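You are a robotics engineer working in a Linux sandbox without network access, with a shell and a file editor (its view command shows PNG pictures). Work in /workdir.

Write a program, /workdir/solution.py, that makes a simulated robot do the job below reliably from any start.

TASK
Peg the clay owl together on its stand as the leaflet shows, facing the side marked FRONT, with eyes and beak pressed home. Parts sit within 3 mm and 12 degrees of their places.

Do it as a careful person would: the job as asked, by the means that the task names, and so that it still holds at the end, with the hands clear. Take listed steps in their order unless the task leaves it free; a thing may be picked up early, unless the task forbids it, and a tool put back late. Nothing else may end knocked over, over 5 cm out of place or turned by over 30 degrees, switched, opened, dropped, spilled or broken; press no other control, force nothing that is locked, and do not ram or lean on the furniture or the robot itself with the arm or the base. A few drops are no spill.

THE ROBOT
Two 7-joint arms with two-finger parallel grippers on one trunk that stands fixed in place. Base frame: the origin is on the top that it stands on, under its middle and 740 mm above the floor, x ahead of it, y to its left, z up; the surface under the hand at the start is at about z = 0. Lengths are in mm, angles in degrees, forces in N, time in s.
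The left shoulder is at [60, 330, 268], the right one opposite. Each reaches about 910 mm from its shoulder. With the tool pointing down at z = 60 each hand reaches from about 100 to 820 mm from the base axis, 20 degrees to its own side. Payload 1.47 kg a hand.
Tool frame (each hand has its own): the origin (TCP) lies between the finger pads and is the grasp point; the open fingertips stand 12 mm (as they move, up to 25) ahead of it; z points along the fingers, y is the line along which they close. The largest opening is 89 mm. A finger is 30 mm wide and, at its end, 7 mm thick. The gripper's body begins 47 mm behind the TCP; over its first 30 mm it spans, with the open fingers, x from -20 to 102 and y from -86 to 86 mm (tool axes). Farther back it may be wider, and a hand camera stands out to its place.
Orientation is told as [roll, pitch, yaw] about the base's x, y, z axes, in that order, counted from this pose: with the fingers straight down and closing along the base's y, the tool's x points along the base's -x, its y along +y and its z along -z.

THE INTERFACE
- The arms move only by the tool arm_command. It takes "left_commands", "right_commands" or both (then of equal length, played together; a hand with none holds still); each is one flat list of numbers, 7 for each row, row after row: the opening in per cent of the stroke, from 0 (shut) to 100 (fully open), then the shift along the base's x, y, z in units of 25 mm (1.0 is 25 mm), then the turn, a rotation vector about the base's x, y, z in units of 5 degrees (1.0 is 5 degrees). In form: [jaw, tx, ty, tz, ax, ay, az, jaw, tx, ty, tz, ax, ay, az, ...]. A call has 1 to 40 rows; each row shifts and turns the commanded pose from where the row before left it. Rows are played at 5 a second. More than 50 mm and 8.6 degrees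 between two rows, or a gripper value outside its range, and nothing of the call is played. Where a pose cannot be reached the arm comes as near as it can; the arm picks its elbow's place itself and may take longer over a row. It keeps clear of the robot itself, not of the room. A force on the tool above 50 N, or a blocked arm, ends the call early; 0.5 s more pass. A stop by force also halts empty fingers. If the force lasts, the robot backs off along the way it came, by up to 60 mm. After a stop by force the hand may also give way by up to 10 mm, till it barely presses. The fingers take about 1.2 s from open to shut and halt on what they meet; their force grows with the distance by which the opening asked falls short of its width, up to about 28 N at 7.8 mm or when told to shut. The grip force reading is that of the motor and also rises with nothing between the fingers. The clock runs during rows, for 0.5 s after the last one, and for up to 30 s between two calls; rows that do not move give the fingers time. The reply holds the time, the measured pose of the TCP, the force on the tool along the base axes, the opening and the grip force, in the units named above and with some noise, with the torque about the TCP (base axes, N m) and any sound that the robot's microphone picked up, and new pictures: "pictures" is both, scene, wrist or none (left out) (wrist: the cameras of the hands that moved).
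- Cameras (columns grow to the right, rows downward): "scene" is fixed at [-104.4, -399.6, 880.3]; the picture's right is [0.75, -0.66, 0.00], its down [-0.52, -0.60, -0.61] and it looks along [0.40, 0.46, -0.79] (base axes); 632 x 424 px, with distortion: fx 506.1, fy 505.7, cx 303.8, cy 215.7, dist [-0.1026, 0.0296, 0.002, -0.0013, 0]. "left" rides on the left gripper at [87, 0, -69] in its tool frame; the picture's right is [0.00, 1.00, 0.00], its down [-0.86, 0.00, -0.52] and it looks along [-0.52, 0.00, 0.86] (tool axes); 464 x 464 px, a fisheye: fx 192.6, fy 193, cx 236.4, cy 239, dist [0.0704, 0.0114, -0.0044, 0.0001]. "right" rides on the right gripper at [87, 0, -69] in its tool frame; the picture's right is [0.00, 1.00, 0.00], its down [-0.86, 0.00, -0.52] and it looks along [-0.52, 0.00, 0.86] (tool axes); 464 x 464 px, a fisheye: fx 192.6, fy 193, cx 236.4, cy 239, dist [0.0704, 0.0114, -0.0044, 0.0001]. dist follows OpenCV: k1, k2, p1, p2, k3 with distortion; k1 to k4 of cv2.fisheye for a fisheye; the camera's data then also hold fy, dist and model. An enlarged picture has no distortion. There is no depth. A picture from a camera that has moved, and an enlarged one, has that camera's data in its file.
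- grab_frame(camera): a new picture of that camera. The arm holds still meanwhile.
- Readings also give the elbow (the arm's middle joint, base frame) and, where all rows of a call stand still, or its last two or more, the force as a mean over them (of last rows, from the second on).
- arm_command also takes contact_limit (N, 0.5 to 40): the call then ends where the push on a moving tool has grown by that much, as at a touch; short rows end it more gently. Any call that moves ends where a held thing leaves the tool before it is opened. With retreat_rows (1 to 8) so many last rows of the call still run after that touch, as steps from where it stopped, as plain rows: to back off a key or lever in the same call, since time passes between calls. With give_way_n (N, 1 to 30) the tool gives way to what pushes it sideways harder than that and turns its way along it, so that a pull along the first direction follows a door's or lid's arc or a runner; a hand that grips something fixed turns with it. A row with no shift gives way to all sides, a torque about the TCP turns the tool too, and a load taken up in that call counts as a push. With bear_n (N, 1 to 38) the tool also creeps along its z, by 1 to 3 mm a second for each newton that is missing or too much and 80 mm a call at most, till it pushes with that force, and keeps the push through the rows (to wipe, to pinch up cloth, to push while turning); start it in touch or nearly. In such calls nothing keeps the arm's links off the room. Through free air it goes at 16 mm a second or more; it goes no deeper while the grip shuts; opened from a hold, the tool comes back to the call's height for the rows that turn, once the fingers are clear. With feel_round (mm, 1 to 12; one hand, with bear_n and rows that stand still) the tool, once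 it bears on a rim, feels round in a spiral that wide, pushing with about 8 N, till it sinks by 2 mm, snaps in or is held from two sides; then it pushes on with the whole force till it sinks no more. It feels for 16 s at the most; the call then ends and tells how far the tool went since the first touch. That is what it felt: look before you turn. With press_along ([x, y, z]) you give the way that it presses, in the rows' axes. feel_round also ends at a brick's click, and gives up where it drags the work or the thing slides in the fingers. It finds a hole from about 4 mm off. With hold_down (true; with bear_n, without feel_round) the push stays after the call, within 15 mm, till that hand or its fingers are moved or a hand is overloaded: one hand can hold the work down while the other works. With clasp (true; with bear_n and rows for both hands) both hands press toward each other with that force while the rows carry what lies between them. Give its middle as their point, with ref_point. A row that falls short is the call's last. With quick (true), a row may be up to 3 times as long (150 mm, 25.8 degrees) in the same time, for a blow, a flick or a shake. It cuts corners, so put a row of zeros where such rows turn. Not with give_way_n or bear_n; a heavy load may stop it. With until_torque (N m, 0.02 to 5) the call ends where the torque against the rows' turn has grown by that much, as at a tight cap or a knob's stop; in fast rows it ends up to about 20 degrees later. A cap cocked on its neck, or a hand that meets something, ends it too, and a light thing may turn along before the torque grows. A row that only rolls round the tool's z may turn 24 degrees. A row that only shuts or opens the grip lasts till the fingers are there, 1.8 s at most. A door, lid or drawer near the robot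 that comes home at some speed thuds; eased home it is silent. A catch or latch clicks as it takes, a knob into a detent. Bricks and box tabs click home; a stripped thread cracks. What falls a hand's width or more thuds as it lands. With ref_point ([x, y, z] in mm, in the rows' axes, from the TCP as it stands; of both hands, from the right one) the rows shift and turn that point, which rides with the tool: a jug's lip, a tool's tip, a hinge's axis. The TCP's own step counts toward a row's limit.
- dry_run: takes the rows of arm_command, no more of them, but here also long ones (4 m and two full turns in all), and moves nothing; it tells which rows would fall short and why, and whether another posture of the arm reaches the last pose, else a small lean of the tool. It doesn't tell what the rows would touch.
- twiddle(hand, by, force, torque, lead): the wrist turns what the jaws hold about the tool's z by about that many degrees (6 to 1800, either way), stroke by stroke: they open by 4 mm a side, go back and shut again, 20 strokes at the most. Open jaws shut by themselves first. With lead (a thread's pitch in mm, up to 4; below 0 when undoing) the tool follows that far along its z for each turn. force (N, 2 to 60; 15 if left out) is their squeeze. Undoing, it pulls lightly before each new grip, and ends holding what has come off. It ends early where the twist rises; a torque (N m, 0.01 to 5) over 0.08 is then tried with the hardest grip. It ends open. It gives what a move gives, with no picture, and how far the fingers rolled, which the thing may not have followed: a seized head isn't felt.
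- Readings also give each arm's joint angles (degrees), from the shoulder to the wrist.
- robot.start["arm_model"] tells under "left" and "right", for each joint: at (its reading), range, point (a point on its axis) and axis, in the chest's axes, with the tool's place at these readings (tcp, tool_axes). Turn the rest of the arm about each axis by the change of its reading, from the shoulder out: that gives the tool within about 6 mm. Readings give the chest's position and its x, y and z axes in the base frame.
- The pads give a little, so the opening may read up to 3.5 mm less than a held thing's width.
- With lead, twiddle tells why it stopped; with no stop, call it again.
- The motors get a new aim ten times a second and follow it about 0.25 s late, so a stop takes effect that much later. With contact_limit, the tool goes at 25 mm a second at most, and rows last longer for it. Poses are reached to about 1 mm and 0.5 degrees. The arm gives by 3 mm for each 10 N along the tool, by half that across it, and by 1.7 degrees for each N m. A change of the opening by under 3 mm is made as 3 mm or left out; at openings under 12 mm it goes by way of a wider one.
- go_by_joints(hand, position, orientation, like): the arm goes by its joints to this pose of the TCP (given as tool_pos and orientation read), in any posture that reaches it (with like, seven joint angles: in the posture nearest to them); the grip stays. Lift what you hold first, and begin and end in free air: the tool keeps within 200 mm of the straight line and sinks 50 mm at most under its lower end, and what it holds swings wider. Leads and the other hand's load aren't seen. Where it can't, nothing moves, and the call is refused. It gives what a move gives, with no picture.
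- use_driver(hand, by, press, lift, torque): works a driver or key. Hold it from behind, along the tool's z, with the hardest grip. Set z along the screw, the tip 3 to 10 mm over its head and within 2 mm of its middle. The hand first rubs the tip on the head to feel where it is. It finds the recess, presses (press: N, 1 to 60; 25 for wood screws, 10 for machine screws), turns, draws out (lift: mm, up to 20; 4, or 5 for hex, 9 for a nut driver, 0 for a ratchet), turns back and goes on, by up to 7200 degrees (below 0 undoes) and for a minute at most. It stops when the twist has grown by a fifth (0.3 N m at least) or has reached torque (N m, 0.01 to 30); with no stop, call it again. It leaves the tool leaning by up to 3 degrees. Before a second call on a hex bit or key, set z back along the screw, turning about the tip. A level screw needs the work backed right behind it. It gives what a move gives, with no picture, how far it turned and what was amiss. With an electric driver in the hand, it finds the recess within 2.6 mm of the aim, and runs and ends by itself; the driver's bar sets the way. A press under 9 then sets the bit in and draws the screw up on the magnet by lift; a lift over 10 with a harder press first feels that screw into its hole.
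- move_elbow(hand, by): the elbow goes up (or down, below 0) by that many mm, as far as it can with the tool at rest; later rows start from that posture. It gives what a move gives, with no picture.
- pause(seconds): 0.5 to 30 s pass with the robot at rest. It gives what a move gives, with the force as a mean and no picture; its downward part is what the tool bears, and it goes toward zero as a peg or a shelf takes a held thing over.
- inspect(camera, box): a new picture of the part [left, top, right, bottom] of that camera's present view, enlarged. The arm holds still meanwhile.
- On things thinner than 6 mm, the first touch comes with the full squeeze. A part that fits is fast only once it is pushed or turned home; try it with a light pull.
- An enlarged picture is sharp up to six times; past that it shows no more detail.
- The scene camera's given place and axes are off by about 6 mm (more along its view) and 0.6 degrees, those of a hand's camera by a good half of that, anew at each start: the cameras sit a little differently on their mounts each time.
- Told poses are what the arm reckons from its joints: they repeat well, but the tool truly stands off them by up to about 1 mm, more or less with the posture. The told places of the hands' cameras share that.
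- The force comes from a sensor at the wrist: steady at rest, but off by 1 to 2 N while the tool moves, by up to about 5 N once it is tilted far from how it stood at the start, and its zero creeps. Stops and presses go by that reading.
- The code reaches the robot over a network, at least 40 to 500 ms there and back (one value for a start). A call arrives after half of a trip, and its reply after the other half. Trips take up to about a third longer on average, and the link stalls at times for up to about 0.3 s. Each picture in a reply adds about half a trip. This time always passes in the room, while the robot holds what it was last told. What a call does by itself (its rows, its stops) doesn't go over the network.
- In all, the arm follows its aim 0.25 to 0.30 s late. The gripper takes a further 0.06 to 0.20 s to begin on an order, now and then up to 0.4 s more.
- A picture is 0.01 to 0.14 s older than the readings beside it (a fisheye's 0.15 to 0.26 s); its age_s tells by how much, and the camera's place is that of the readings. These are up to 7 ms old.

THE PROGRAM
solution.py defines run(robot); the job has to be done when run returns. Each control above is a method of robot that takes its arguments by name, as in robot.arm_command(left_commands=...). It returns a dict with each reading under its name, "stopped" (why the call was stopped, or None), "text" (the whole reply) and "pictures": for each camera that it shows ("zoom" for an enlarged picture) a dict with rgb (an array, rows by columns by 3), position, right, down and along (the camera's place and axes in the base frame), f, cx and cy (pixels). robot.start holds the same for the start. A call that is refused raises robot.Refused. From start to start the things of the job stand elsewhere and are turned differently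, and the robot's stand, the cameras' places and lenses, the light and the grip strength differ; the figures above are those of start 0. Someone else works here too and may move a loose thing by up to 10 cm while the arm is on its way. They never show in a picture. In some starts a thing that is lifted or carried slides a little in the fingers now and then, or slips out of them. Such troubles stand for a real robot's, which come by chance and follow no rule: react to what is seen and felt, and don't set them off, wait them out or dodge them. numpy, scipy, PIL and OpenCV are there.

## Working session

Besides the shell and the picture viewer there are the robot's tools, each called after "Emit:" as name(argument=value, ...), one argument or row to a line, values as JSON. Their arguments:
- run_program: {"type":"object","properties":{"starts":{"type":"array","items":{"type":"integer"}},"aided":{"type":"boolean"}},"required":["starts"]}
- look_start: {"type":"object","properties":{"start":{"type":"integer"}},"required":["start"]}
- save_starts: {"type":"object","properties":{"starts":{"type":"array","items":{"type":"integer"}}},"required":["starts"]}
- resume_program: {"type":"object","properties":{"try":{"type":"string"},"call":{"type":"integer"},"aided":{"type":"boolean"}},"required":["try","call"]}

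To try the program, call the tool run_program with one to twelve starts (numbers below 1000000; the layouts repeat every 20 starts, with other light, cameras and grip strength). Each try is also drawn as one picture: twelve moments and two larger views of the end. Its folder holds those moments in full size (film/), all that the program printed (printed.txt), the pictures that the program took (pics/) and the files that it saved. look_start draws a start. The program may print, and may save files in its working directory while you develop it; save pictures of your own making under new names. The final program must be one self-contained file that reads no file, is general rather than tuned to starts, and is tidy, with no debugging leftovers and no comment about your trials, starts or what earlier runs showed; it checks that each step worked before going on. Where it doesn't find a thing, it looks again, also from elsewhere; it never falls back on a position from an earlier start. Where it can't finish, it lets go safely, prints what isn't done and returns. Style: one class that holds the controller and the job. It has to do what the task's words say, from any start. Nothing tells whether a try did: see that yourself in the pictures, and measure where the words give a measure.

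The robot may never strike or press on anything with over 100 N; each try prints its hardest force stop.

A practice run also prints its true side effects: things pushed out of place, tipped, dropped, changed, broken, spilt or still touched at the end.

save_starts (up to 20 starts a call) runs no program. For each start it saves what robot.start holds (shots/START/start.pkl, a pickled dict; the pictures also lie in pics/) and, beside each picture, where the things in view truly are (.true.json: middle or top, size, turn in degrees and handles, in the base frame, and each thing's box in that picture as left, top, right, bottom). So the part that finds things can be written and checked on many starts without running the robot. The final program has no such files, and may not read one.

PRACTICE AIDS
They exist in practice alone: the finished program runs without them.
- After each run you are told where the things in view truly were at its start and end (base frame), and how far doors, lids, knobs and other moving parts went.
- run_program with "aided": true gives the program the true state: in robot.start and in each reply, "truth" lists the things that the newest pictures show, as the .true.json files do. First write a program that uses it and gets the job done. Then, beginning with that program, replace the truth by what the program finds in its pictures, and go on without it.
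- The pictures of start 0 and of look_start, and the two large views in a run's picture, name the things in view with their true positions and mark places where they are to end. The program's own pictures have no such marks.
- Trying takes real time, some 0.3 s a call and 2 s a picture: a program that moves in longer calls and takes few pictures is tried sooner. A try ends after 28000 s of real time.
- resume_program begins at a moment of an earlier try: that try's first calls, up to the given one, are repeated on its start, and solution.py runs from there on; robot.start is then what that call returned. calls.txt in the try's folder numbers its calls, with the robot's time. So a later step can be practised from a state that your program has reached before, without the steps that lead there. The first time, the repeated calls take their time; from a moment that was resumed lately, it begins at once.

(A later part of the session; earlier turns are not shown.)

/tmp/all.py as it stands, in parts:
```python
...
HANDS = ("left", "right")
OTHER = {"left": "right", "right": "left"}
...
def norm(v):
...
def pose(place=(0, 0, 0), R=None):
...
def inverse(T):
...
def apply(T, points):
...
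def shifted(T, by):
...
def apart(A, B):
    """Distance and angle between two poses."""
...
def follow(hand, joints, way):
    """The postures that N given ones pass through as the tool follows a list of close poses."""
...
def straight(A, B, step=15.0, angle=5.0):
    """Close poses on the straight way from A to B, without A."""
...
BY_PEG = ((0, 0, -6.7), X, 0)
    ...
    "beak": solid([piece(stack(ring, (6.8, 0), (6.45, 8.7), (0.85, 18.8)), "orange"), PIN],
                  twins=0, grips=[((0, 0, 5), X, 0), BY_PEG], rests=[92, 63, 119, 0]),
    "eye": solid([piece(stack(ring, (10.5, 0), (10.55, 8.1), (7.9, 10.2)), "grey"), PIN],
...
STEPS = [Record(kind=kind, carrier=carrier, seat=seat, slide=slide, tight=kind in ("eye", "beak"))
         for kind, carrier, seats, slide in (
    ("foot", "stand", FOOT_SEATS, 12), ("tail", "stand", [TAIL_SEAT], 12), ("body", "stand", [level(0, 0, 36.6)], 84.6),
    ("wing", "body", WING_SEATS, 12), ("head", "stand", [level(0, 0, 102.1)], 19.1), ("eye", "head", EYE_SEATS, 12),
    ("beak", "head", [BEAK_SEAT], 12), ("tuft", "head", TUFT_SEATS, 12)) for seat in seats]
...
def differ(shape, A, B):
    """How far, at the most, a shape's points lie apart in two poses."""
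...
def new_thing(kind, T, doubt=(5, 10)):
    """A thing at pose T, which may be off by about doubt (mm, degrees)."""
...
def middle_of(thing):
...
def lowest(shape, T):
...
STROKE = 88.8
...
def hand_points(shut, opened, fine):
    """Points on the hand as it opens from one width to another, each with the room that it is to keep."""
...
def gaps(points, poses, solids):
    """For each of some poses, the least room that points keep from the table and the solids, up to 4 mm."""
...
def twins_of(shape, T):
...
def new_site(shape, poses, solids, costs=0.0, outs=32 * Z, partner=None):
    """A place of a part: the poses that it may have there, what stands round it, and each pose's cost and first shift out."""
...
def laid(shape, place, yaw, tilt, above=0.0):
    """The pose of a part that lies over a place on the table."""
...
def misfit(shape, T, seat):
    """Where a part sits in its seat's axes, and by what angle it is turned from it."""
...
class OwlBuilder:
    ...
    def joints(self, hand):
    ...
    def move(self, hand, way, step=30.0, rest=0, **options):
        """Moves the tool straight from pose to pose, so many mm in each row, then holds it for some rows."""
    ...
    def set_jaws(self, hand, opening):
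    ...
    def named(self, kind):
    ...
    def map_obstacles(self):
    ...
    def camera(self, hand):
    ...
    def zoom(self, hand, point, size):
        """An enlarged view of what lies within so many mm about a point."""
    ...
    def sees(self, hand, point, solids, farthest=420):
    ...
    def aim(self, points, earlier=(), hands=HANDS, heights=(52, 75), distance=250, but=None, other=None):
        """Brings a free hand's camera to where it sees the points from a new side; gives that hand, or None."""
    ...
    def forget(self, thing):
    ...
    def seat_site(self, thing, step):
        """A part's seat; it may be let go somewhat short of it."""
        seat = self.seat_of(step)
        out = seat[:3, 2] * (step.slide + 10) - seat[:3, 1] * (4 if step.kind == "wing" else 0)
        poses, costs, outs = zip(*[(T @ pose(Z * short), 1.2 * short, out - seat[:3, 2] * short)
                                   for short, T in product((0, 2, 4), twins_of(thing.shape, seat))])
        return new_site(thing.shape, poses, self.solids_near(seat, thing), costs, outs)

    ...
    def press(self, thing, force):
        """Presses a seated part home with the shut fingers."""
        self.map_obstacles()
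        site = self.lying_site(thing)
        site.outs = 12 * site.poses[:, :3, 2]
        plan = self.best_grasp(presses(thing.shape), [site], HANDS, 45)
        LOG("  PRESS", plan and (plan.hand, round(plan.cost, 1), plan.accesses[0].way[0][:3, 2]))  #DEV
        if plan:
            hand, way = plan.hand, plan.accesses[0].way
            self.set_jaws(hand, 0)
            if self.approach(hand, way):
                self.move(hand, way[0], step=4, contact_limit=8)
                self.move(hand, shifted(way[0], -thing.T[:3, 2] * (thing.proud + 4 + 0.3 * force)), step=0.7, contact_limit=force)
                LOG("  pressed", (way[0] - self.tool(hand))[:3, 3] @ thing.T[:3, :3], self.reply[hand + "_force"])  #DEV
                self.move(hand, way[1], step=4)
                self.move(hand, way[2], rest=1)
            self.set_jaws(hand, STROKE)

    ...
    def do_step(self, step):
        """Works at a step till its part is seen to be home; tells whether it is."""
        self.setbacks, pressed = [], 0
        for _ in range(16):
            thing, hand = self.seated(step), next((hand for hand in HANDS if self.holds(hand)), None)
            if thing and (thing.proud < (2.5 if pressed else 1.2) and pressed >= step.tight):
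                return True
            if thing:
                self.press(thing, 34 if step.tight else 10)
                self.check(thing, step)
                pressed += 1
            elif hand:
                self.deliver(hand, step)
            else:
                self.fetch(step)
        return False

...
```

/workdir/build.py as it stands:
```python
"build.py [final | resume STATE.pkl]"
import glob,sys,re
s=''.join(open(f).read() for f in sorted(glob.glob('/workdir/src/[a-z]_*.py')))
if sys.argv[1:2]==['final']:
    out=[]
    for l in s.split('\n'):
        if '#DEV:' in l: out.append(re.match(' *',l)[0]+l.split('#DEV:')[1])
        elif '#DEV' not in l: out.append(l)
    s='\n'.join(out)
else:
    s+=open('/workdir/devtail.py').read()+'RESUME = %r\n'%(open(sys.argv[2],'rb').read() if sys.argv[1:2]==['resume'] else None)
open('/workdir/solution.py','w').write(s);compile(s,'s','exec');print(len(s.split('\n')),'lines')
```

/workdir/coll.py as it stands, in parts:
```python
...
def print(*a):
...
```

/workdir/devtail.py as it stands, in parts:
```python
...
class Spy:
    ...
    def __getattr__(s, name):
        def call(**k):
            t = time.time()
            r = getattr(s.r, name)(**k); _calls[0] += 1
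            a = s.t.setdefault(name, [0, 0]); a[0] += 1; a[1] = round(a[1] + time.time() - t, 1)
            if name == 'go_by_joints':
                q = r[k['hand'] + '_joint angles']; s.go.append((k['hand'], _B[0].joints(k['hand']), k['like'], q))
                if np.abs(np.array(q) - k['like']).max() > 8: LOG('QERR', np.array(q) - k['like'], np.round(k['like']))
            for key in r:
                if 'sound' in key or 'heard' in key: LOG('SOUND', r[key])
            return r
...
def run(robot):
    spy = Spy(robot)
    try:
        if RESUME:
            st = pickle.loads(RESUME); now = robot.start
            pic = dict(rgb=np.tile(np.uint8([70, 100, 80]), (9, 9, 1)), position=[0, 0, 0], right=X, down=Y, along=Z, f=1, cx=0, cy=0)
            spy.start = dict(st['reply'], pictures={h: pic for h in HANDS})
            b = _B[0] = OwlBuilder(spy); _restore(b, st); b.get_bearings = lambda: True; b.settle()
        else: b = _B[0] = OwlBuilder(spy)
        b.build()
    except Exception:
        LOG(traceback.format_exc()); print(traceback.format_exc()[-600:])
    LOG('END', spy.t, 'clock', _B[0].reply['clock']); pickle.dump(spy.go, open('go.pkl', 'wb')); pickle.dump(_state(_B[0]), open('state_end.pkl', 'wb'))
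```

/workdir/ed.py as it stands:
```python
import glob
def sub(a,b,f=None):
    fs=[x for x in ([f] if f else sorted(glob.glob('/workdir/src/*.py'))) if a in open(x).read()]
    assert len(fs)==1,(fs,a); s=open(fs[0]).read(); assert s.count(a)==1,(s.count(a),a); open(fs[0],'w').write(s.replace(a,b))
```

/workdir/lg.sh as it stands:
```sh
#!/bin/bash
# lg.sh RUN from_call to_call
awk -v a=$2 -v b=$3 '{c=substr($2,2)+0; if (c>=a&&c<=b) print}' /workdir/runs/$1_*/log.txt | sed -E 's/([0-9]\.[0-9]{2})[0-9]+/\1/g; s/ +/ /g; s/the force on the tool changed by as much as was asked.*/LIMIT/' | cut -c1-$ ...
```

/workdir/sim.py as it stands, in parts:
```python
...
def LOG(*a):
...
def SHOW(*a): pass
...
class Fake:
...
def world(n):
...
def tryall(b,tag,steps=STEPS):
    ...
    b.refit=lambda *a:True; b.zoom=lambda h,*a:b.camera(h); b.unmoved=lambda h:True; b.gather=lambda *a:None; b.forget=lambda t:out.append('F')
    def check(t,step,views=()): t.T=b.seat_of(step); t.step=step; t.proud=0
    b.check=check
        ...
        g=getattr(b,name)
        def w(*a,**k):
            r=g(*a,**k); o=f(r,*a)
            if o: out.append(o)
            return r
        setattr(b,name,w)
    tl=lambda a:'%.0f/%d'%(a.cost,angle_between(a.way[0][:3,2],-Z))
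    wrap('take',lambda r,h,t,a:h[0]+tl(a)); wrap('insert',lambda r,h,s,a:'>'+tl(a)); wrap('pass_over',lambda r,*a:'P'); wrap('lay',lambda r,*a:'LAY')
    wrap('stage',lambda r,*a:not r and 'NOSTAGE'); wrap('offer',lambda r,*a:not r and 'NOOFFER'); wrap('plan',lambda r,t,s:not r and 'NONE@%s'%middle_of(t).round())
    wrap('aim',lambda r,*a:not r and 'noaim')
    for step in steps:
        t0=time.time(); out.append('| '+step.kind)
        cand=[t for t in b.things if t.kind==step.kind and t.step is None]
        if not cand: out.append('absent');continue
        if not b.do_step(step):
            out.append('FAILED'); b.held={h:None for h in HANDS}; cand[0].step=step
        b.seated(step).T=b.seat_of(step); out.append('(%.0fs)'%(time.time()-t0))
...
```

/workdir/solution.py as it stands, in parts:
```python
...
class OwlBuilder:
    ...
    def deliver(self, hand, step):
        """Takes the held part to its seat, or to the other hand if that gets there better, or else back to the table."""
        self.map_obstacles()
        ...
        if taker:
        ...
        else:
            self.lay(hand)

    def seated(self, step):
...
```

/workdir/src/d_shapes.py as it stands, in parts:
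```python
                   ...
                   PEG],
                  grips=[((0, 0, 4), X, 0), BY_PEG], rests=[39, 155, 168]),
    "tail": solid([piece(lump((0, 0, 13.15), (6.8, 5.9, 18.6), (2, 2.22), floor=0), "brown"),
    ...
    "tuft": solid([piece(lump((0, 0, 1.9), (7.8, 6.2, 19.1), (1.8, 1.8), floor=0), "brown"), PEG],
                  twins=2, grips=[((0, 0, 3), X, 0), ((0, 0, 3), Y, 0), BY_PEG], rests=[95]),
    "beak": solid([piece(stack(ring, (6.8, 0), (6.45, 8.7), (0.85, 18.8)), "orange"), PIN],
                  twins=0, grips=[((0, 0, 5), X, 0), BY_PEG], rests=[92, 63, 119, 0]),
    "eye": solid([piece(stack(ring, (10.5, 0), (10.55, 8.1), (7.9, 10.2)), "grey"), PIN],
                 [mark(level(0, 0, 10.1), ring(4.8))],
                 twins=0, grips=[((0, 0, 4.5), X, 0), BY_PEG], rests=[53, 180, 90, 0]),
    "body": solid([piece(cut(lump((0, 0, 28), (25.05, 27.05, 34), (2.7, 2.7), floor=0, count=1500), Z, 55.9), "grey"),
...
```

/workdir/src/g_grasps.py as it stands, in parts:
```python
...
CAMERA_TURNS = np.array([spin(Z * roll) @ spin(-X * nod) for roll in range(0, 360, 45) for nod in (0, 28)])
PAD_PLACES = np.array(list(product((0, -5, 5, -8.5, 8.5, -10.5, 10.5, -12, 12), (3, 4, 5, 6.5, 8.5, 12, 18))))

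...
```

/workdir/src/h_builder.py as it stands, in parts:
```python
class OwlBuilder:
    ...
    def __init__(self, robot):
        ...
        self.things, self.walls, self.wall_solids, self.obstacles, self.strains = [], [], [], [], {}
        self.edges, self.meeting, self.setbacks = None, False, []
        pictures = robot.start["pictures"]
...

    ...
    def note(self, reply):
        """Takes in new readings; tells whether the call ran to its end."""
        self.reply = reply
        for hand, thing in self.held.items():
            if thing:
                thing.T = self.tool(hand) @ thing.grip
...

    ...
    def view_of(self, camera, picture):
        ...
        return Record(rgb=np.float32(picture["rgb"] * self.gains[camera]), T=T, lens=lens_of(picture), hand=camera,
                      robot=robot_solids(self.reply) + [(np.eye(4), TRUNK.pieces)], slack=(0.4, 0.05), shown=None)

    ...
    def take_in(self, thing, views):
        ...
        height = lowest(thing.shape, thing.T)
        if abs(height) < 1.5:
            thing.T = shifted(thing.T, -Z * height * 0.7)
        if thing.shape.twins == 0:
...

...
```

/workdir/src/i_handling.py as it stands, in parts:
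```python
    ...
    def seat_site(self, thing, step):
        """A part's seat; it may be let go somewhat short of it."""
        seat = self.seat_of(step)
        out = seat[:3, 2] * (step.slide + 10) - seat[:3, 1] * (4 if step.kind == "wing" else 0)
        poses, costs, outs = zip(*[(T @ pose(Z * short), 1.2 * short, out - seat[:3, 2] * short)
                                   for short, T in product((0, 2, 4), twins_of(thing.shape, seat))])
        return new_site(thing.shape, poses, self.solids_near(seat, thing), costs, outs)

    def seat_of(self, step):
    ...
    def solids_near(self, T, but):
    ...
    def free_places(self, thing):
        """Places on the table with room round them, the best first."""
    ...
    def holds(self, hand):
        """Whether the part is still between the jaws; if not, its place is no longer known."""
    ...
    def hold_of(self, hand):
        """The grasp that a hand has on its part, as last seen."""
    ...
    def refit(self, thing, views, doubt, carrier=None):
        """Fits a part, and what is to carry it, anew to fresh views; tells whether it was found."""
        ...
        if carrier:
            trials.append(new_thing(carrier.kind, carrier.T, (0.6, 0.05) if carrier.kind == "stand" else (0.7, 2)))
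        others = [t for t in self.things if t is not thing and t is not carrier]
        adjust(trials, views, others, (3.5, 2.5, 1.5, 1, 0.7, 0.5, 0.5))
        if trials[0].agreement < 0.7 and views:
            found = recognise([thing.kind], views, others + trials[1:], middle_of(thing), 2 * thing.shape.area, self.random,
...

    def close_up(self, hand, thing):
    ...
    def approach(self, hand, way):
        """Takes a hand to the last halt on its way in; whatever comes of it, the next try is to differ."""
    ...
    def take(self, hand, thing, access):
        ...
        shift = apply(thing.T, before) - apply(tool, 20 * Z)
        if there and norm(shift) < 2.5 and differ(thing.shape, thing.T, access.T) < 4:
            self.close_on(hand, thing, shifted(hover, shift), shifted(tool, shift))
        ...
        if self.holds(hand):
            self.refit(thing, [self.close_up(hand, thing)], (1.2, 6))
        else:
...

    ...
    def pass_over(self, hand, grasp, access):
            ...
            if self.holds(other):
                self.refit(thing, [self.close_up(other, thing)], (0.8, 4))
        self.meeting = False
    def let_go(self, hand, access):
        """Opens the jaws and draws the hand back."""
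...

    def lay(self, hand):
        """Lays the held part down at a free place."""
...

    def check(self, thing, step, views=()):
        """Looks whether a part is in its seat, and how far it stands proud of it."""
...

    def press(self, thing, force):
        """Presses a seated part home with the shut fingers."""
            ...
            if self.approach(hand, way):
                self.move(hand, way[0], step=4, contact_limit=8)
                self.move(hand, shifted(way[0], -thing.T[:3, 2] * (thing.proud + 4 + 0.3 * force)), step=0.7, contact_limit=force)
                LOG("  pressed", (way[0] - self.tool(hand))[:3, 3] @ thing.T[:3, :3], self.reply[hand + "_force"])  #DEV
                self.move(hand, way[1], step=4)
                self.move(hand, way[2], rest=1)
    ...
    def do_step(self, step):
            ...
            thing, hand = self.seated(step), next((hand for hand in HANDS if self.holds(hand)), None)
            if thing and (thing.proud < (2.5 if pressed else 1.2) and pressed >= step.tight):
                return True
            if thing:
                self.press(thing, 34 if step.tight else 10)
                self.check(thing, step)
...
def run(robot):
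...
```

View /workdir/v/a.jpg

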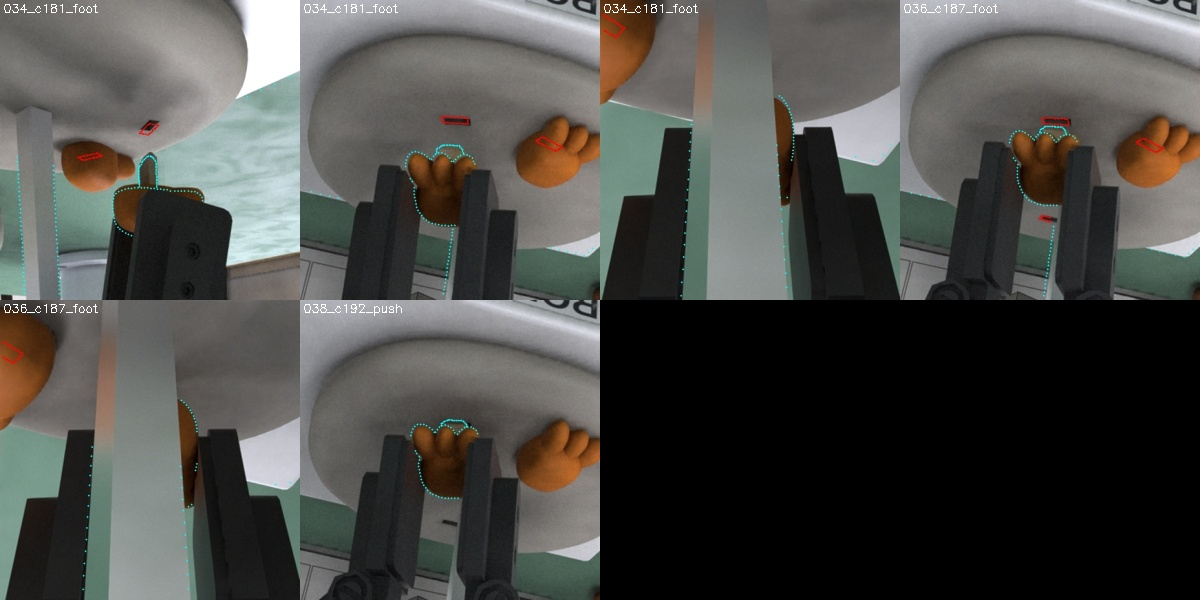

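```bash
cd /workdir && python3 - <<'EOF'
from ed import *
sub("grips=[((0, 0, 4), X, 0), BY_PEG]","grips=[((0, 0, 5), X, 0), BY_PEG]")
sub("grips=[((0, 0, 3), X, 0), ((0, 0, 3), Y, 0), BY_PEG]","grips=[((0, 0, 7.5), X, 0), ((0, 0, 7.5), Y, 0), BY_PEG]")
sub("grips=[((0, 0, 5), X, 0), BY_PEG]","grips=[((0, 0, 8.3), X, 0), BY_PEG]")
sub("grips=[((0, 0, 4.5), X, 0), BY_PEG]","grips=[((0, 0, 6), X, 0), BY_PEG]")
sub("-12, 12), (3, 4,","-12, 12, -13.2, 13.2), (3, 4,")
sub("""        if abs(height) < 1.5:
            thing.T = shifted(thing.T, -Z * height * 0.7)""","""        if abs(height) < 2.4:
            thing.T = shifted(thing.T, -Z * height * 0.8)""")
sub("norm(shift) < 2.5 and differ(thing.shape, thing.T, access.T) < 4","norm(shift) < 3.5 and differ(thing.shape, thing.T, access.T) < 5")
sub("if trials[0].agreement < 0.7 and views:","if views and trials[0].agreement < (0.7 if len(views) > 1 else 0.45):")
sub("[self.close_up(hand, thing)], (1.2, 6))","[self.close_up(hand, thing)], (0.5, 2.5))")
sub("[self.close_up(other, thing)], (0.8, 4))","[self.close_up(other, thing)], (0.4, 2))")
sub("slack=(0.4, 0.05), shown=None","slack=(0.6, 0.06), shown=None")
sub('(0.6, 0.05) if carrier.kind == "stand" else (0.7, 2)','(0.9, 0.05) if carrier.kind == "stand" else (0.9, 2)')
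sub("""        poses, costs, outs = zip(*[(T @ pose(Z * short), 1.2 * short, out - seat[:3, 2] * short)
                                   for short, T in product((0, 2, 4), twins_of(thing.shape, seat))])""",
"""        poses, costs, outs = zip(*[(T @ pose(Z * short), 1.2 * short, out - seat[:3, 2] * short)
                                   for short in ((0,) if step.tight else (0, 2, 4)) for T in twins_of(thing.shape, seat)])""")
sub('"""A part\'s seat; it may be let go somewhat short of it."""','"""A part\'s seat; with a loose peg it may be let go somewhat short of it."""')
s=open('src/i_handling.py').read()
i,j=s.index("    def lay(self"),s.index("    def check(self")
s=s[:i]+'''    def lay(self, hand, step=None):
        """Lays the held part down at a free place, so that it can be taken from there for a step."""
        self.map_obstacles()
        thing, shape, found = self.held[hand], self.held[hand].shape, []
        for i, place in enumerate(self.free_places(thing)[:30]):
            poses, costs = zip(*[(T, above + 3 * k) for k, tilt in enumerate(shape.rests) for above in (0.7, 6, 15)
                                 for T in twins_of(shape, laid(shape, place, 137.5 * i, tilt, above))])
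            site = new_site(shape, poses, self.solids_near(poses[0], thing), costs)
            access = self.access(hand, self.hold_of(hand), site, 40, True)
            if access:
                plan = step and self.plan(new_thing(thing.kind, shifted(access.T, -Z * lowest(shape, access.T))), step)
                found.append((access.cost + (plan.cost if plan else 60 if step else 0), access))
                if min(cost for cost, _ in found) < 14 + 3 * len(found):
                    break
        LOG("  lay", [round(cost) for cost, _ in found])  #DEV
        for _, access in sorted(found, key=lambda f: f[0]):
            if self.holds(hand) and self.approach(hand, access.way):
                self.move(hand, access.way[0], step=3, contact_limit=5)
                self.let_go(hand, access)
                self.forget(thing)

    # ------------------------------------------------------------ putting the owl together

    def line_up(self, hand, step, home, access):
        """Brings the held part just over its seat, as both hands' cameras show them; tells whether it is there."""
        thing, seat, other = self.held[hand], self.seat_of(step), OTHER[hand]
        mouth = apply(seat, Z * (step.slide if step.slide > 12 else 0))
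        way = straight(access.way[1], access.way[0]) + straight(access.way[0], access.way[2], 30)
        track = follow(hand, self.joints(hand), way)[:, 0]
        self.set_jaws(other, STROKE)
        size, views = 2 * thing.shape.reach + 45, []
        for attempt in range(4):
            keys = [mouth + seat[:3, 2] * out for out in (6, 0.5, 1, 3, 12)] + [middle_of(thing)]
            middle = (mouth + middle_of(thing)) / 2
            views = [self.zoom(other, middle, size)] if views else []
            if self.aim(keys, 2 * views + [self.camera(hand)], [other], (20, 32, 45), 230, thing, track):
                views.append(self.zoom(other, middle, size))
            if not self.holds(hand) or not self.refit(thing, views + [self.close_up(hand, thing)],
                                                      (1, 2) if attempt else (1.5, 6), self.named(step.carrier)):
                return False
            tool = self.seat_of(step) @ home @ inverse(thing.grip)
            width = round(self.width(hand))
            gap = gaps(hand_points(width, width + 4, True), shifted(tool, seat[:3, 2]), self.solids_near(seat, thing))[0]
            ready = self.seat_of(step) @ pose(Z * (step.slide + 3.5), home[:3, :3])
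            LOG("  off", *misfit(thing.shape, thing.T, ready), "gap %.1f" % gap)  #DEV
            if gap < 0 or apart(tool, access.way[0])[1] > 12:
                return False
            lined_up = attempt and apart(thing.T, ready)[0] < 3 and apart(thing.T, ready)[1] < 5
            self.move(hand, ready @ inverse(thing.grip), step=4, rest=2, contact_limit=8)
            if lined_up:
                return True
        return False

    def push_home(self, hand, direction, forces):
        """Pushes along a direction with growing force; tells whether a part was heard to snap in."""
        start, idle = self.tool(hand), np.array(self.reply[hand + "_force"])
        for force in forces:
            pushing = max((idle - self.reply[hand + "_force"]) @ direction, 0)
            self.move(hand, shifted(start, direction * (3 + 0.3 * force)), step=0.7, contact_limit=max(force - pushing, 1))
            LOG("  home", force, (self.tool(hand) - start)[:3, 3] @ direction, self.reply[hand + "_force"] - idle, self.width(hand))  #DEV
            if self.snapped:
                break
        return self.snapped

    def insert(self, hand, step, access):
        """Sets the held part into its seat and lets go, or comes back out with it."""
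        thing, home = self.held[hand], inverse(self.seat_of(step)) @ access.T
        if not self.approach(hand, access.way):
            return
        depth, self.snapped = 0, False
        if self.holds(hand) and self.line_up(hand, step, home, access):
            goal = self.seat_of(step) @ home
            for limit, beyond, pace in ((6, 0.5, 2), (12, 2, 1.5), (24, 5, 1)):
                self.move(hand, goal @ pose(-Z * beyond) @ inverse(thing.grip), step=pace, contact_limit=limit)
                short = misfit(thing.shape, thing.T, goal)[0][2]
                depth = step.slide - home[2, 3] - short
                LOG("  push", limit, *misfit(thing.shape, thing.T, self.seat_of(step)), self.reply[hand + "_force"], self.width(hand)); SHOW("push", [self.zoom(OTHER[hand], middle_of(thing), 90)], [thing])  #DEV
                if short < 0.7 or limit > 6 and depth < 3:
                    break
        if depth < 5:
            self.move(hand, access.way[1], step=5)
            self.move(hand, access.way[2], rest=1)
            return
        if step.tight and not self.snapped:
            eased = self.tool(hand)
            self.push_home(hand, -thing.T[:3, 2], (14, 24, 34))
            self.move(hand, eased, step=1, contact_limit=40)
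            SHOW("home", [self.zoom(OTHER[hand], middle_of(thing), 90)], [thing])  #DEV
        self.let_go(hand, access)
        views = [self.zoom(h, middle_of(thing), 2 * thing.shape.reach + 45) for h in HANDS if self.sees(h, middle_of(thing), [])]
        self.check(thing, step, views)

'''+s[j:]
open('src/i_handling.py','w').write(s)
sub("""                self.move(hand, way[0], step=4, contact_limit=8)
                self.move(hand, shifted(way[0], -thing.T[:3, 2] * (thing.proud + 4 + 0.3 * force)), step=0.7, contact_limit=force)
                LOG("  pressed", (way[0] - self.tool(hand))[:3, 3] @ thing.T[:3, :3], self.reply[hand + "_force"])  #DEV
""","""                self.move(hand, shifted(way[0], -thing.T[:3, 2] * (thing.proud + 2.5)), step=2, contact_limit=6)
                self.push_home(hand, -thing.T[:3, 2], forces)
""")
sub("def press(self, thing, force):","def press(self, thing, forces):")
sub("""            if thing and (thing.proud < (2.5 if pressed else 1.2) and pressed >= step.tight):
                return True
            if thing:
                self.press(thing, 34 if step.tight else 10)""","""            if thing and (thing.proud < (2.5 if pressed or step.tight else 1.2) and (self.snapped or not step.tight or pressed > 2)):
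                return True
            if thing:
                self.press(thing, (24, 38) if step.tight else (8,))""")
sub("self.edges, self.meeting, self.setbacks = None, False, []","self.edges, self.setbacks, self.meeting, self.snapped = None, [], False, False")
sub("""        self.reply = reply
""","""        self.reply = reply
        self.snapped |= any("sound" in name and "snap" in str(heard) for name, heard in reply.items())
""")
s=open('devtail.py').read().replace("LOG('SOUND', r[key])","LOG('SOUND', key, repr(r[key]))")
i,j=s.index("            if name == 'go_by_joints'"),s.index("            for key in r:")
s=s[:i]+s[j:]
s=s.replace(" pickle.dump(spy.go, open('go.pkl', 'wb'));","")
open('devtail.py','w').write(s)
s=open('sim.py').read().replace("t.step=step; t.proud=0","t.step=step; t.proud=0; b.snapped=True").replace("not r and 'NONE@%s'%middle_of(t).round()","not r and 'NONE' not in out[-1] and 'NONE@%s'%middle_of(t).round()")
open('sim.py','w').write(s)
EOF
python3 build.py resume runs/011_start1/state9.pkl; cat > t16.py <<'EOF'
from sim import *
import cProfile,pstats
def upto(n,k):
    b=world(n)
    for step in STEPS[:k]:
        t=next((t for t in b.things if t.kind==step.kind and t.step is None),None)
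        if t is None: b.things.append(t:=new_thing(step.kind,np.eye(4)))
        t.T=b.seat_of(step); t.step=step
    return b
if __name__=='__main__':
    b=upto(1,9)
    cProfile.run('tryall(b,1,STEPS[9:11])','/tmp/p');pstats.Stats('/tmp/p').sort_stats('cumtime').print_stats(22)
EOF
python3 t16.py | grep -v "^$" | cut -c1-150
```

```text
2178 lines
1 | beak l3/30 >8/60 (16s) | tuft l1/5 P >0/0 (10s) calls 60 rows 519
Thu Dec 31 07:52:48 2026    /tmp/p
         6134186 function calls (6134176 primitive calls) in 26.389 seconds
   Ordered by: cumulative time
   List reduced from 383 to 22 due to restriction <22>
   ncalls  tottime  percall  cumtime  percall filename:lineno(function)
        1    0.000    0.000   26.385   26.385 {built-in method builtins.exec}
        1    0.000    0.000   26.385   26.385 <string>:1(<module>)
        1    0.000    0.000   26.385   26.385 /workdir/sim.py:45(tryall)
        2    0.000    0.000   26.384   13.192 /tmp/all.py:2072(do_step)
     19/9    0.025    0.001   23.803    2.645 /workdir/sim.py:62(w)
        2    0.000    0.000   13.074    6.537 /tmp/all.py:2044(fetch)
        3    0.079    0.026   11.411    3.804 /tmp/all.py:1766(plan)
      545    0.140    0.000    9.914    0.018 /tmp/all.py:1265(room)
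       25    0.063    0.003    9.508    0.380 /tmp/all.py:1753(best_grasp)
        6    0.001    0.000    7.968    1.328 /tmp/all.py:1390(stage)
       15    0.001    0.000    7.467    0.498 /tmp/all.py:1332(go)
        3    0.010    0.003    7.275    2.425 /tmp/all.py:2054(deliver)
       15    0.011    0.001    6.932    0.462 /tmp/all.py:1300(route)
       44    0.006    0.000    6.481    0.147 /tmp/all.py:1290(try_sweeps)
        4    0.000    0.000    6.434    1.609 /tmp/all.py:1851(approach)
        1    0.000    0.000    6.035    6.035 /tmp/all.py:2026(press)
     1231    2.527    0.002    5.635    0.005 /tmp/all.py:1042(gaps)
      703    0.013    0.000    5.551    0.008 /tmp/all.py:1704(access)
      500    0.016    0.000    5.396    0.011 /tmp/all.py:1285(strain)
      587    0.002    0.000    5.251    0.009 /tmp/all.py:1742(serve)
   279183    4.926    0.000    4.926    0.000 {method 'reduce' of 'numpy.ufunc' objects}
     3057    3.856    0.001    4.862    0.002 /tmp/all.py:343(ball_gap)Traceback (most recent call last):
  File "<stdin>", line 4, in <module>
  File "/workdir/ed.py", line 4, in sub
    assert len(fs)==1,(fs,a); s=open(fs[0]).read(); assert s.count(a)==1,(s.count(a),a); open(fs[0],'w').write(s.replace(a,b))
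                                                           ^^^^^^^^^^^^^
AssertionError: (2, 'grips=[((0, 0, 5), X, 0), BY_PEG]')
```

Emit:
resume_program(
  try="011_start1",
  call=520,
  aided=true,
)

```text
start 1: the program ran to its end; ended at 1868 s after 251 calls; force stops 0; side effects: none; picture: runs/012_start1/film.png
truly, at the start (base frame, mm): owl body middle [398.0, 326.0, 33.0], turned -21.0 degrees; owl head middle [288.0, 205.0, 20.0], turned -102.0 degrees; ear tuft middle [437.0, 120.0, 6.0], turned 174.0 degrees; owl foot middle [470.0, 54.0, 8.0], turned -116.0 degrees; owl wing middle [498.0, 135.0, 6.0], turned 109.0 degrees; ear tuft middle [150.0, 13.0, 6.0], turned -8.0 degrees; owl foot middle [244.0, -2.0, 8.0], turned 114.0 degrees; owl wing middle [102.0, 33.0, 6.0], turned -80.0 degrees; owl tail middle [215.0, -181.0, 6.0], turned -37.0 degrees; owl eye middle [308.0, -246.0, 21.0], turned -88.0 degrees; owl eye middle [447.0, -431.0, 11.0], turned -73.0 degrees; owl beak middle [355.0, -244.0, 26.0], turned -88.0 degrees; tall peg block middle [423.0, 200.0, 27.0], turned -90.0 degrees; low peg block middle [329.0, -220.0, 11.0], turned -88.0 degrees; owl leaflet middle [629.0, 0.0, 133.0], turned -90.0 degrees
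truly, at the end (base frame, mm): owl body middle [360.0, 0.0, 69.0], turned -90.0 degrees; owl head middle [362.0, 0.0, 122.0], turned -85.0 degrees; ear tuft middle [437.0, 120.0, 6.0], turned 174.0 degrees; owl foot middle [323.0, 17.0, 37.0], turned -109.0 degrees; owl wing middle [360.0, 23.0, 73.0], turned 90.0 degrees; owl foot middle [323.0, -17.0, 37.0], turned -70.0 degrees; owl tail middle [394.0, 0.0, 46.0], turned 90.0 degrees; owl eye middle [343.0, -13.0, 126.0], turned 95.0 degrees; owl eye middle [341.0, 10.0, 126.0], turned -85.0 degrees; owl beak middle [451.0, 360.0, 7.0], turned 179.0 degrees; low peg block middle [329.0, -220.0, 11.0], turned -88.0 degrees; tall peg block middle [423.0, 200.0, 27.0], turned -90.0 degrees
Not done: beak
```

```bash
cd /workdir && cat > ed.py <<'EOF'
import glob
def sub(a,b,f=None):
    fs=[x for x in ([f] if f else sorted(glob.glob('/workdir/src/*.py'))) if a in open(x).read()]
    if len(fs)!=1 or open(fs[0]).read().count(a)!=1: print('!!! EDIT FAILED',fs,a[:80]); return
    s=open(fs[0]).read(); open(fs[0],'w').write(s.replace(a,b))
def span(a,b,new):
    "replace from a up to (not incl.) b"
    fs=[x for x in sorted(glob.glob('/workdir/src/*.py')) if a in open(x).read()]
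    if len(fs)!=1 or (b and b not in open(fs[0]).read()): print('!!! SPAN FAILED',fs,a[:80]); open('/tmp/failed_span.txt','a').write(new); return
    s=open(fs[0]).read(); i=s.index(a); open(fs[0],'w').write(s[:i]+new+(s[s.index(b,i):] if b else ''))
EOF
python3 - <<'EOF'
from ed import *
sub("twins=0, grips=[((0, 0, 5), X, 0), BY_PEG]","twins=0, grips=[((0, 0, 8.3), X, 0), BY_PEG]")
sub("grips=[((0, 0, 4.5), X, 0), BY_PEG]","grips=[((0, 0, 6), X, 0), BY_PEG]")
sub("-12, 12), (3, 4,","-12, 12, -13.2, 13.2), (3, 4,")
sub("""        if abs(height) < 1.5:
            thing.T = shifted(thing.T, -Z * height * 0.7)""","""        if abs(height) < 2.4:
            thing.T = shifted(thing.T, -Z * height * 0.8)""")
sub("norm(shift) < 2.5 and differ(thing.shape, thing.T, access.T) < 4","norm(shift) < 3.5 and differ(thing.shape, thing.T, access.T) < 5")
sub("if trials[0].agreement < 0.7 and views:","if views and trials[0].agreement < (0.7 if len(views) > 1 else 0.45):")
sub("[self.close_up(hand, thing)], (1.2, 6))","[self.close_up(hand, thing)], (0.5, 2.5))")
sub("[self.close_up(other, thing)], (0.8, 4))","[self.close_up(other, thing)], (0.4, 2))")
sub("slack=(0.4, 0.05), shown=None","slack=(0.6, 0.06), shown=None")
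sub('(0.6, 0.05) if carrier.kind == "stand" else (0.7, 2)','(0.9, 0.05) if carrier.kind == "stand" else (0.9, 2)')
sub("for short, T in product((0, 2, 4), twins_of(thing.shape, seat))])","for short in ((0,) if step.tight else (0, 2, 4)) for T in twins_of(thing.shape, seat)])")
sub('"""A part\'s seat; it may be let go somewhat short of it."""','"""A part\'s seat; with a loose peg it may be let go somewhat short of it."""')
span("    def lay(self","    def check(self",'''    def lay(self, hand, step=None):
        """Lays the held part down at a free place, so that it can be taken from there for a step."""
        self.map_obstacles()
        thing, shape, found = self.held[hand], self.held[hand].shape, []
        for i, place in enumerate(self.free_places(thing)[:30]):
            poses, costs = zip(*[(T, above + 3 * k) for k, tilt in enumerate(shape.rests) for above in (0.7, 6, 15)
                                 for T in twins_of(shape, laid(shape, place, 137.5 * i, tilt, above))])
            site = new_site(shape, poses, self.solids_near(poses[0], thing), costs)
            access = self.access(hand, self.hold_of(hand), site, 40, True)
            if access:
                plan = step and self.plan(new_thing(thing.kind, shifted(access.T, -Z * lowest(shape, access.T))), step)
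                found.append((access.cost + (plan.cost if plan else 60 if step else 0), access))
                if min(cost for cost, _ in found) < 14 + 3 * len(found):
                    break
        LOG("  lay", [round(cost) for cost, _ in found])  #DEV
        for _, access in sorted(found, key=lambda f: f[0]):
            if self.holds(hand) and self.approach(hand, access.way):
                self.move(hand, access.way[0], step=3, contact_limit=5)
                self.let_go(hand, access)
                self.forget(thing)

    # ------------------------------------------------------------ putting the owl together

    def line_up(self, hand, step, home, access):
        """Brings the held part just over its seat, as both hands' cameras show them; tells whether it is there."""
        thing, seat, other = self.held[hand], self.seat_of(step), OTHER[hand]
        mouth = apply(seat, Z * (step.slide if step.slide > 12 else 0))
        way = straight(access.way[1], access.way[0]) + straight(access.way[0], access.way[2], 30)
        track = follow(hand, self.joints(hand), way)[:, 0]
        self.set_jaws(other, STROKE)
        size, views = 2 * thing.shape.reach + 45, []
        for attempt in range(4):
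            keys = [mouth + seat[:3, 2] * out for out in (6, 0.5, 1, 3, 12)] + [middle_of(thing)]
            middle = (mouth + middle_of(thing)) / 2
            views = [self.zoom(other, middle, size)] if views else []
            if self.aim(keys, 2 * views + [self.camera(hand)], [other], (20, 32, 45), 230, thing, track):
                views.append(self.zoom(other, middle, size))
            if not self.holds(hand) or not self.refit(thing, views + [self.close_up(hand, thing)],
                                                      (1, 2) if attempt else (1.5, 6), self.named(step.carrier)):
                return False
            tool = self.seat_of(step) @ home @ inverse(thing.grip)
            width = round(self.width(hand))
            gap = gaps(hand_points(width, width + 4, True), shifted(tool, seat[:3, 2]), self.solids_near(seat, thing))[0]
            ready = self.seat_of(step) @ pose(Z * (step.slide + 3.5), home[:3, :3])
            LOG("  off", *misfit(thing.shape, thing.T, ready), "gap %.1f" % gap)  #DEV
            if gap < 0 or apart(tool, access.way[0])[1] > 12:
                return False
            lined_up = attempt and apart(thing.T, ready)[0] < 3 and apart(thing.T, ready)[1] < 5
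            self.move(hand, ready @ inverse(thing.grip), step=4, rest=2, contact_limit=8)
            if lined_up:
                return True
        return False

    def push_home(self, hand, direction, forces):
        """Pushes along a direction with growing force, till a part is heard to snap in."""
        start, idle = self.tool(hand), np.array(self.reply[hand + "_force"])
        for force in forces:
            pushing = max((idle - self.reply[hand + "_force"]) @ direction, 0)
            self.move(hand, shifted(start, direction * (3 + 0.3 * force)), step=0.7, contact_limit=max(force - pushing, 1))
            LOG("  home", force, (self.tool(hand) - start)[:3, 3] @ direction, self.reply[hand + "_force"] - idle, self.width(hand))  #DEV
            if self.snapped:
                break

    def insert(self, hand, step, access):
        """Sets the held part into its seat and lets go, or comes back out with it."""
        thing, home = self.held[hand], inverse(self.seat_of(step)) @ access.T
        if not self.approach(hand, access.way):
            return
        depth, self.snapped = 0, False
        if self.holds(hand) and self.line_up(hand, step, home, access):
            goal = self.seat_of(step) @ home
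            for limit, beyond, pace in ((6, 0.5, 2), (12, 2, 1.5), (24, 5, 1)):
                self.move(hand, goal @ pose(-Z * beyond) @ inverse(thing.grip), step=pace, contact_limit=limit)
                short = misfit(thing.shape, thing.T, goal)[0][2]
                depth = step.slide - home[2, 3] - short
                LOG("  push", limit, *misfit(thing.shape, thing.T, self.seat_of(step)), self.reply[hand + "_force"], self.width(hand)); SHOW("push", [self.zoom(OTHER[hand], middle_of(thing), 90)], [thing])  #DEV
                if short < 0.7 or limit > 6 and depth < 3:
                    break
        if depth < 5:
            self.move(hand, access.way[1], step=5)
            self.move(hand, access.way[2], rest=1)
            return
        if step.tight and not self.snapped:
            eased = self.tool(hand)
            self.push_home(hand, -thing.T[:3, 2], (14, 24, 34))
            self.move(hand, eased, step=1, contact_limit=40)
            SHOW("home", [self.zoom(OTHER[hand], middle_of(thing), 90)], [thing])  #DEV
        self.let_go(hand, access)
        views = [self.zoom(h, middle_of(thing), 2 * thing.shape.reach + 45) for h in HANDS if self.sees(h, middle_of(thing), [])]
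        self.check(thing, step, views)

''')
span("                self.move(hand, way[0], step=4, contact_limit=8)\n","                self.move(hand, way[1], step=4)","""                self.move(hand, shifted(way[0], -thing.T[:3, 2] * (thing.proud + 2.5)), step=2, contact_limit=6)
                self.push_home(hand, -thing.T[:3, 2], forces)
""")
sub("def press(self, thing, force):","def press(self, thing, forces):")
span("            if thing and (thing.proud <","                self.check(thing, step)\n","""            if thing and (thing.proud < (2.5 if pressed or step.tight else 1.2) and (self.snapped or not step.tight or pressed > 2)):
                return True
            if thing:
                self.press(thing, (24, 38) if step.tight else (8,))
""")
sub("self.edges, self.meeting, self.setbacks = None, False, []","self.edges, self.setbacks, self.meeting, self.snapped = None, [], False, False")
sub("""        self.reply = reply
""","""        self.reply = reply
        self.snapped |= any("sound" in name and "snap" in str(heard) for name, heard in reply.items())
""")
s=open('devtail.py').read().replace("LOG('SOUND', r[key])","LOG('SOUND', key, repr(r[key]))")
i,j=s.index("            if name == 'go_by_joints'"),s.index("            for key in r:")
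s=s[:i]+s[j:]
s=s.replace(" pickle.dump(spy.go, open('go.pkl', 'wb'));","")
open('devtail.py','w').write(s)
s=open('sim.py').read().replace("t.step=step; t.proud=0","t.step=step; t.proud=0; b.snapped=True").replace("not r and 'NONE@%s'%middle_of(t).round()","not r and 'NONE' not in out[-1] and 'NONE@%s'%middle_of(t).round()")
open('sim.py','w').write(s)
EOF
python3 build.py resume runs/011_start1/state9.pkl; python3 t16.py | head -1; ./lg.sh 012 0 60 | grep -v "refit\|spots"
```

```text
2195 lines
1 | beak l0/30 >5/60 (5s) | tuft l1/5 P >0/0 (9s) calls 56 rows 526
 626 c1 ==== STEP 9 beak clock 1161.3
 633 c1 PLAN beak left direct 20.1 [ 356.31 -243.77 25.56] tilts [40.0, 50.0] origin [-15.21 0. 23.79] 14
 643 c7 down [-0.06 -0.47 0.59] [0.4, 3.3, 0.3]
 645 c8 width 13.3 [-0.3, 3.4, 1.5] 27.9
 648 c11 deliver left (6.9, array([ 0.72, 0.02, -0.69])) None
 669 c20 off [-1.45 0.76 7.32] 4.63 gap 0.5
 672 c23 sought 0.48 0.46
 672 c23 off [ 0.01 -0.46 0.45] 0.17 gap 0.6
 675 c25 push 6 [0.13 0.46 3.61] 0.08 [1.3, 1.9, 1.6] 13.3
 683 c32 sought 0.0 0.0
 691 c36 sought 0.0 0.24
 691 c36 forget beak
 709 c49 examine [329.98 226.17 5.6 ] orange 125 2 ('beak', 0.96, array([328.17, 230.46, 6.75]), 93, 0.0)
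 720 c49 PLAN beak right lay 33.3 [328.17 230.46 6.73] tilts [3.0] origin [ 3.5 -0. 20.96] 14
 734 c56 down [-0.02 0.28 -0.04] [-0.2, 0.1, 0.0]
 735 c57 width 13.6 [-0.2, 0.0, -0.1] 27.4
 752 c60 deliver right None NoneException ignored on flushing sys.stdout:
BrokenPipeError: [Errno 32] Broken pipe
```

```bash
cd /workdir && python3 - <<'EOF'
from ed import *
sub("""        else:
            self.lay(hand)""","""        else:
            self.lay(hand, step)""")
EOF
python3 build.py resume runs/011_start1/state9.pkl; grep -c "push_home" solution.py; ls runs
```

```text
2195 lines
3
002_start0
003_start0
004_start0
005_start1
006_start1
007_start1
008_start1
009_start1
010_start1
011_start1
012_start1
```

Emit:
resume_program(
  try="011_start1",
  call=520,
  aided=true,
)

```text
start 1: the program ran to its end; ended at 1586 s after 179 calls; force stops 0; side effects: none; picture: runs/013_start1/film.png
truly, at the start (base frame, mm): owl body middle [398.0, 326.0, 33.0], turned -21.0 degrees; owl head middle [288.0, 205.0, 20.0], turned -102.0 degrees; ear tuft middle [437.0, 120.0, 6.0], turned 174.0 degrees; owl foot middle [470.0, 54.0, 8.0], turned -116.0 degrees; owl wing middle [498.0, 135.0, 6.0], turned 109.0 degrees; ear tuft middle [150.0, 13.0, 6.0], turned -8.0 degrees; owl foot middle [244.0, -2.0, 8.0], turned 114.0 degrees; owl wing middle [102.0, 33.0, 6.0], turned -80.0 degrees; owl tail middle [215.0, -181.0, 6.0], turned -37.0 degrees; owl eye middle [308.0, -246.0, 21.0], turned -88.0 degrees; owl eye middle [447.0, -431.0, 11.0], turned -73.0 degrees; owl beak middle [355.0, -244.0, 26.0], turned -88.0 degrees; tall peg block middle [423.0, 200.0, 27.0], turned -90.0 degrees; low peg block middle [329.0, -220.0, 11.0], turned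 -88.0 degrees; owl leaflet middle [629.0, 0.0, 133.0], turned -90.0 degrees
truly, at the end (base frame, mm): owl body middle [360.0, 0.0, 69.0], turned -90.0 degrees; owl head middle [362.0, 0.0, 122.0], turned -84.0 degrees; ear tuft middle [362.0, -14.0, 146.0], turned 96.0 degrees; owl foot middle [322.0, 17.0, 37.0], turned -108.0 degrees; owl wing middle [360.0, 23.0, 73.0], turned 90.0 degrees; ear tuft middle [359.0, 14.0, 146.0], turned 96.0 degrees; owl foot middle [323.0, -17.0, 37.0], turned -70.0 degrees; owl wing middle [360.0, -24.0, 73.0], turned -90.0 degrees; owl tail middle [394.0, 0.0, 46.0], turned 90.0 degrees; owl eye middle [343.0, -14.0, 126.0], turned 96.0 degrees; owl eye middle [341.0, 10.0, 126.0], turned -84.0 degrees; owl beak middle [338.0, -2.0, 111.0], turned 96.0 degrees; low peg block middle [329.0, -220.0, 11.0], turned -88.0 degrees
```

```bash
cd /workdir; ./lg.sh 013 0 200 140 | grep -v "spots\|  down\|STOP"
```

```text
 0 c1 ==== STEP 9 beak clock 1161.2
 4 c1 PLAN beak left direct 12.1 [ 356.31 -243.77 25.56] tilts [40.0, 50.0] origin [-18.54 0. 22.8 ] 13
 12 c6 refit beak 1 [(0.79, 57)] [0.93 1.88 0.04] 0.10
 14 c7 down [0.07 0.16 0.8 ] [2.0, 0.5, 1.7]
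 15 c8 width 12.7 [1.8, 1.4, 4.5] 27.9
 18 c11 refit beak 1 [(0.57, 51)] [-0.18 0.44 0.08] 1.37
 18 c11 deliver left (1.1, array([ 0.78, 0.04, -0.62])) None
 37 c18 refit beak 2 [(0.71, 124), (0.98, 113)] [0.17 0.41 0.34] 1.40
 37 c18 off [-0.17 -0.41 6.77] 1.27 gap 3.1
 45 c23 refit beak 3 [(0.74, 151), (0.98, 308)] [ 0.05 -0.31 0.11] 0.75
 45 c23 off [ 0.7 0.12 -0.44] 0.92 gap 2.7
 49 c25 push 6 [-0.34 -0.57 1.36] 0.33 [0.5, 3.1, 3.0] 12.7
 52 c27 push 12 [-0.35 -0.54 1.06] 0.11 [-7.1, 4.2, 3.7] 12.7
 57 c29 SOUND heard 'snap'
 57 c29 push 24 [ 0.05 -0.49 0.15] 0.27 [-16.2, 4.7, 5.0] 12.7
 62 c31 home 14 1.99 [-10.5 2.7 -0.3] 12.7
 66 c32 home 24 1.69 [18.1 -2.8 -2. ] 12.7
 72 c33 home 34 1.90 [-4.1 -0.1 -0.7] 12.7
 83 c41 refit beak 2 [(0.88, 56), (0.97, 344)] [-0.01 0.81 2. ] 1.07
 83 c41 SEATED beak [-0.02 0.06 0.23] 0.2
 83 c41 PRESS ('left', 0.1, array([-0.06, 0.96, -0.26]))
 101 c48 home 24 1.00 [-22.4 0.6 3.1] 0.0
 106 c49 home 38 0.68 [-3.1 0.9 0.7] 0.0
 117 c56 refit beak 2 [(0.95, 66), (0.94, 380)] [0.5 0.74 0.33] 2.08
 117 c56 SEATED beak [-0.06 -0.07 0.08] 0.4
 117 c56 PRESS ('left', 0.0, array([-0.07, 0.7 , -0.71]))
 130 c62 home 24 0.82 [-17.6 1.6 5.1] 0.0
 137 c63 home 38 0.66 [-1.7 0.4 0.8] 0.0
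 148 c70 refit beak 2 [(0.9, 59), (0.96, 390)] [0.14 0.17 0.18] 0.71
 148 c70 SEATED beak [-0.07 -0.07 0.22] 0.7
 149 c70 PRESS None
 155 c74 refit beak 2 [(0.93, 59), (0.97, 378)] [0.16 0.17 0.12] 0.24
 156 c74 SEATED beak [-0.02 -0.03 0.32] 0.4
 156 c74 ==== STEP 10 tuft clock 1339.5
 160 c74 PLAN tuft left pass 12.0 [150.44 12.76 6. ] tilts [5.0, 90.0] origin [17.2 -0. 19.77] 8
 167 c79 refit tuft 1 [(1.0, 163)] [ 0.12 0.45 -0.7 ] 0.23
 168 c80 down [ 0.42 -0.83 -0.02] [-0.3, -0.1, 0.0]
 169 c81 width 8.1 [-0.2, 0.1, 0.2] 27.8
 172 c84 refit tuft 1 [(1.0, 116)] [ 0.64 0.58 -0.05] 1.26
 174 c84 deliver left None ('PASS', 2.3)
 191 c92 refit tuft 2 [(0.87, 233)] [-0.53 -0.41 -0.55] 0.46
 193 c93 down [-0.25 -0.04 0.58] [-0.4, 0.7, 0.0]
 194 c94 width 15.2 [-0.8, 0.8, 0.4] 27.9
 198 c98 refit tuft 1 [(0.97, 112)] [-0.11 -0.21 0.12] 1.67
 199 c98 deliver right (0.0, array([-0.01, -0.03, -1. ])) None
 218 c108 refit tuft 2 [(0.99, 186), (0.95, 337)] [-0.22 -0.71 0.77] 0.51
 218 c108 off [-0.01 0.41 7.87] 0.87 gap 2.9
 232 c115 refit tuft 3 [(0.95, 217), (0.91, 485)] [ 0.03 -0.03 0.19] 0.09
 232 c115 off [-0.26 -0.12 0.26] 0.42 gap 2.7
 235 c117 push 6 [ 0.58 -0.11 -0.04] 0.27 [-0.1, 0.1, 1.1] 15.2
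 240 c123 refit tuft 2 [(1.0, 114), (0.95, 338)] [-0.03 -0.23 0.39] 0.55
 240 c123 SEATED tuft [ 0.21 -0.27 0.23] 0.6
 240 c123 ==== STEP 11 tuft clock 1449.1
 242 c123 PLAN tuft left pass 13.4 [436.79 119.84 6.36] tilts [8.0, 88.0] origin [-17.19 0.18 19.57] 9
 254 c129 refit tuft 1 [(0.94, 135)] [0.36 0.27 0.85] 0.33
 255 c130 down [ 0.04 -0.46 -0.32] [-0.3, 0.6, -0.6]
 256 c131 width 8.4 [-0.1, 0.4, -0.4] 28.1
 259 c134 refit tuft 1 [(1.0, 40)] [-0.3 0.06 -0.07] 1.56
 260 c134 deliver left None ('PASS', 1.4)
 277 c143 refit tuft 2 [(0.91, 114)] [-0.36 0.34 -0.24] 3.81
 279 c144 down [-0.27 0.59 0.96] [-0.8, 0.6, -0.1]
 280 c145 width 12.1 [-0.1, -1.3, 0.2] 27.7
 284 c149 refit tuft 1 [(0.86, 93)] [-0.52 0.21 -0.49] 2.75
 285 c149 deliver right (0.0, array([-0.02, 0.03, -1. ])) None
 301 c157 refit tuft 2 [(0.94, 155), (1.0, 233)] [ 0.07 -0.01 -0.59] 2.99
 301 c157 off [ 0.93 -0.27 5.88] 3.10 gap 4.0
 315 c165 refit tuft 3 [(0.96, 216), (0.96, 324)] [-0.19 0.05 0.14] 0.30
 315 c165 off [-0.16 0.26 -0.07] 0.41 gap 4.0
 318 c167 push 6 [-0.28 -0.02 -0.08] 0.34 [-0.4, 0.2, 0.2] 12.1
 323 c173 refit tuft 2 [(1.0, 119), (0.93, 246)] [0.15 0.18 0.61] 0.87
 323 c173 SEATED tuft [ 0.05 -0.04 0.42] 0.3
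 334 c179 END {'pause': [1, 0.6], 'arm_command': [130, 259.3], 'grab_frame': [3, 1.8], 'inspect': [45, 30.2]} clock 1585.5
```

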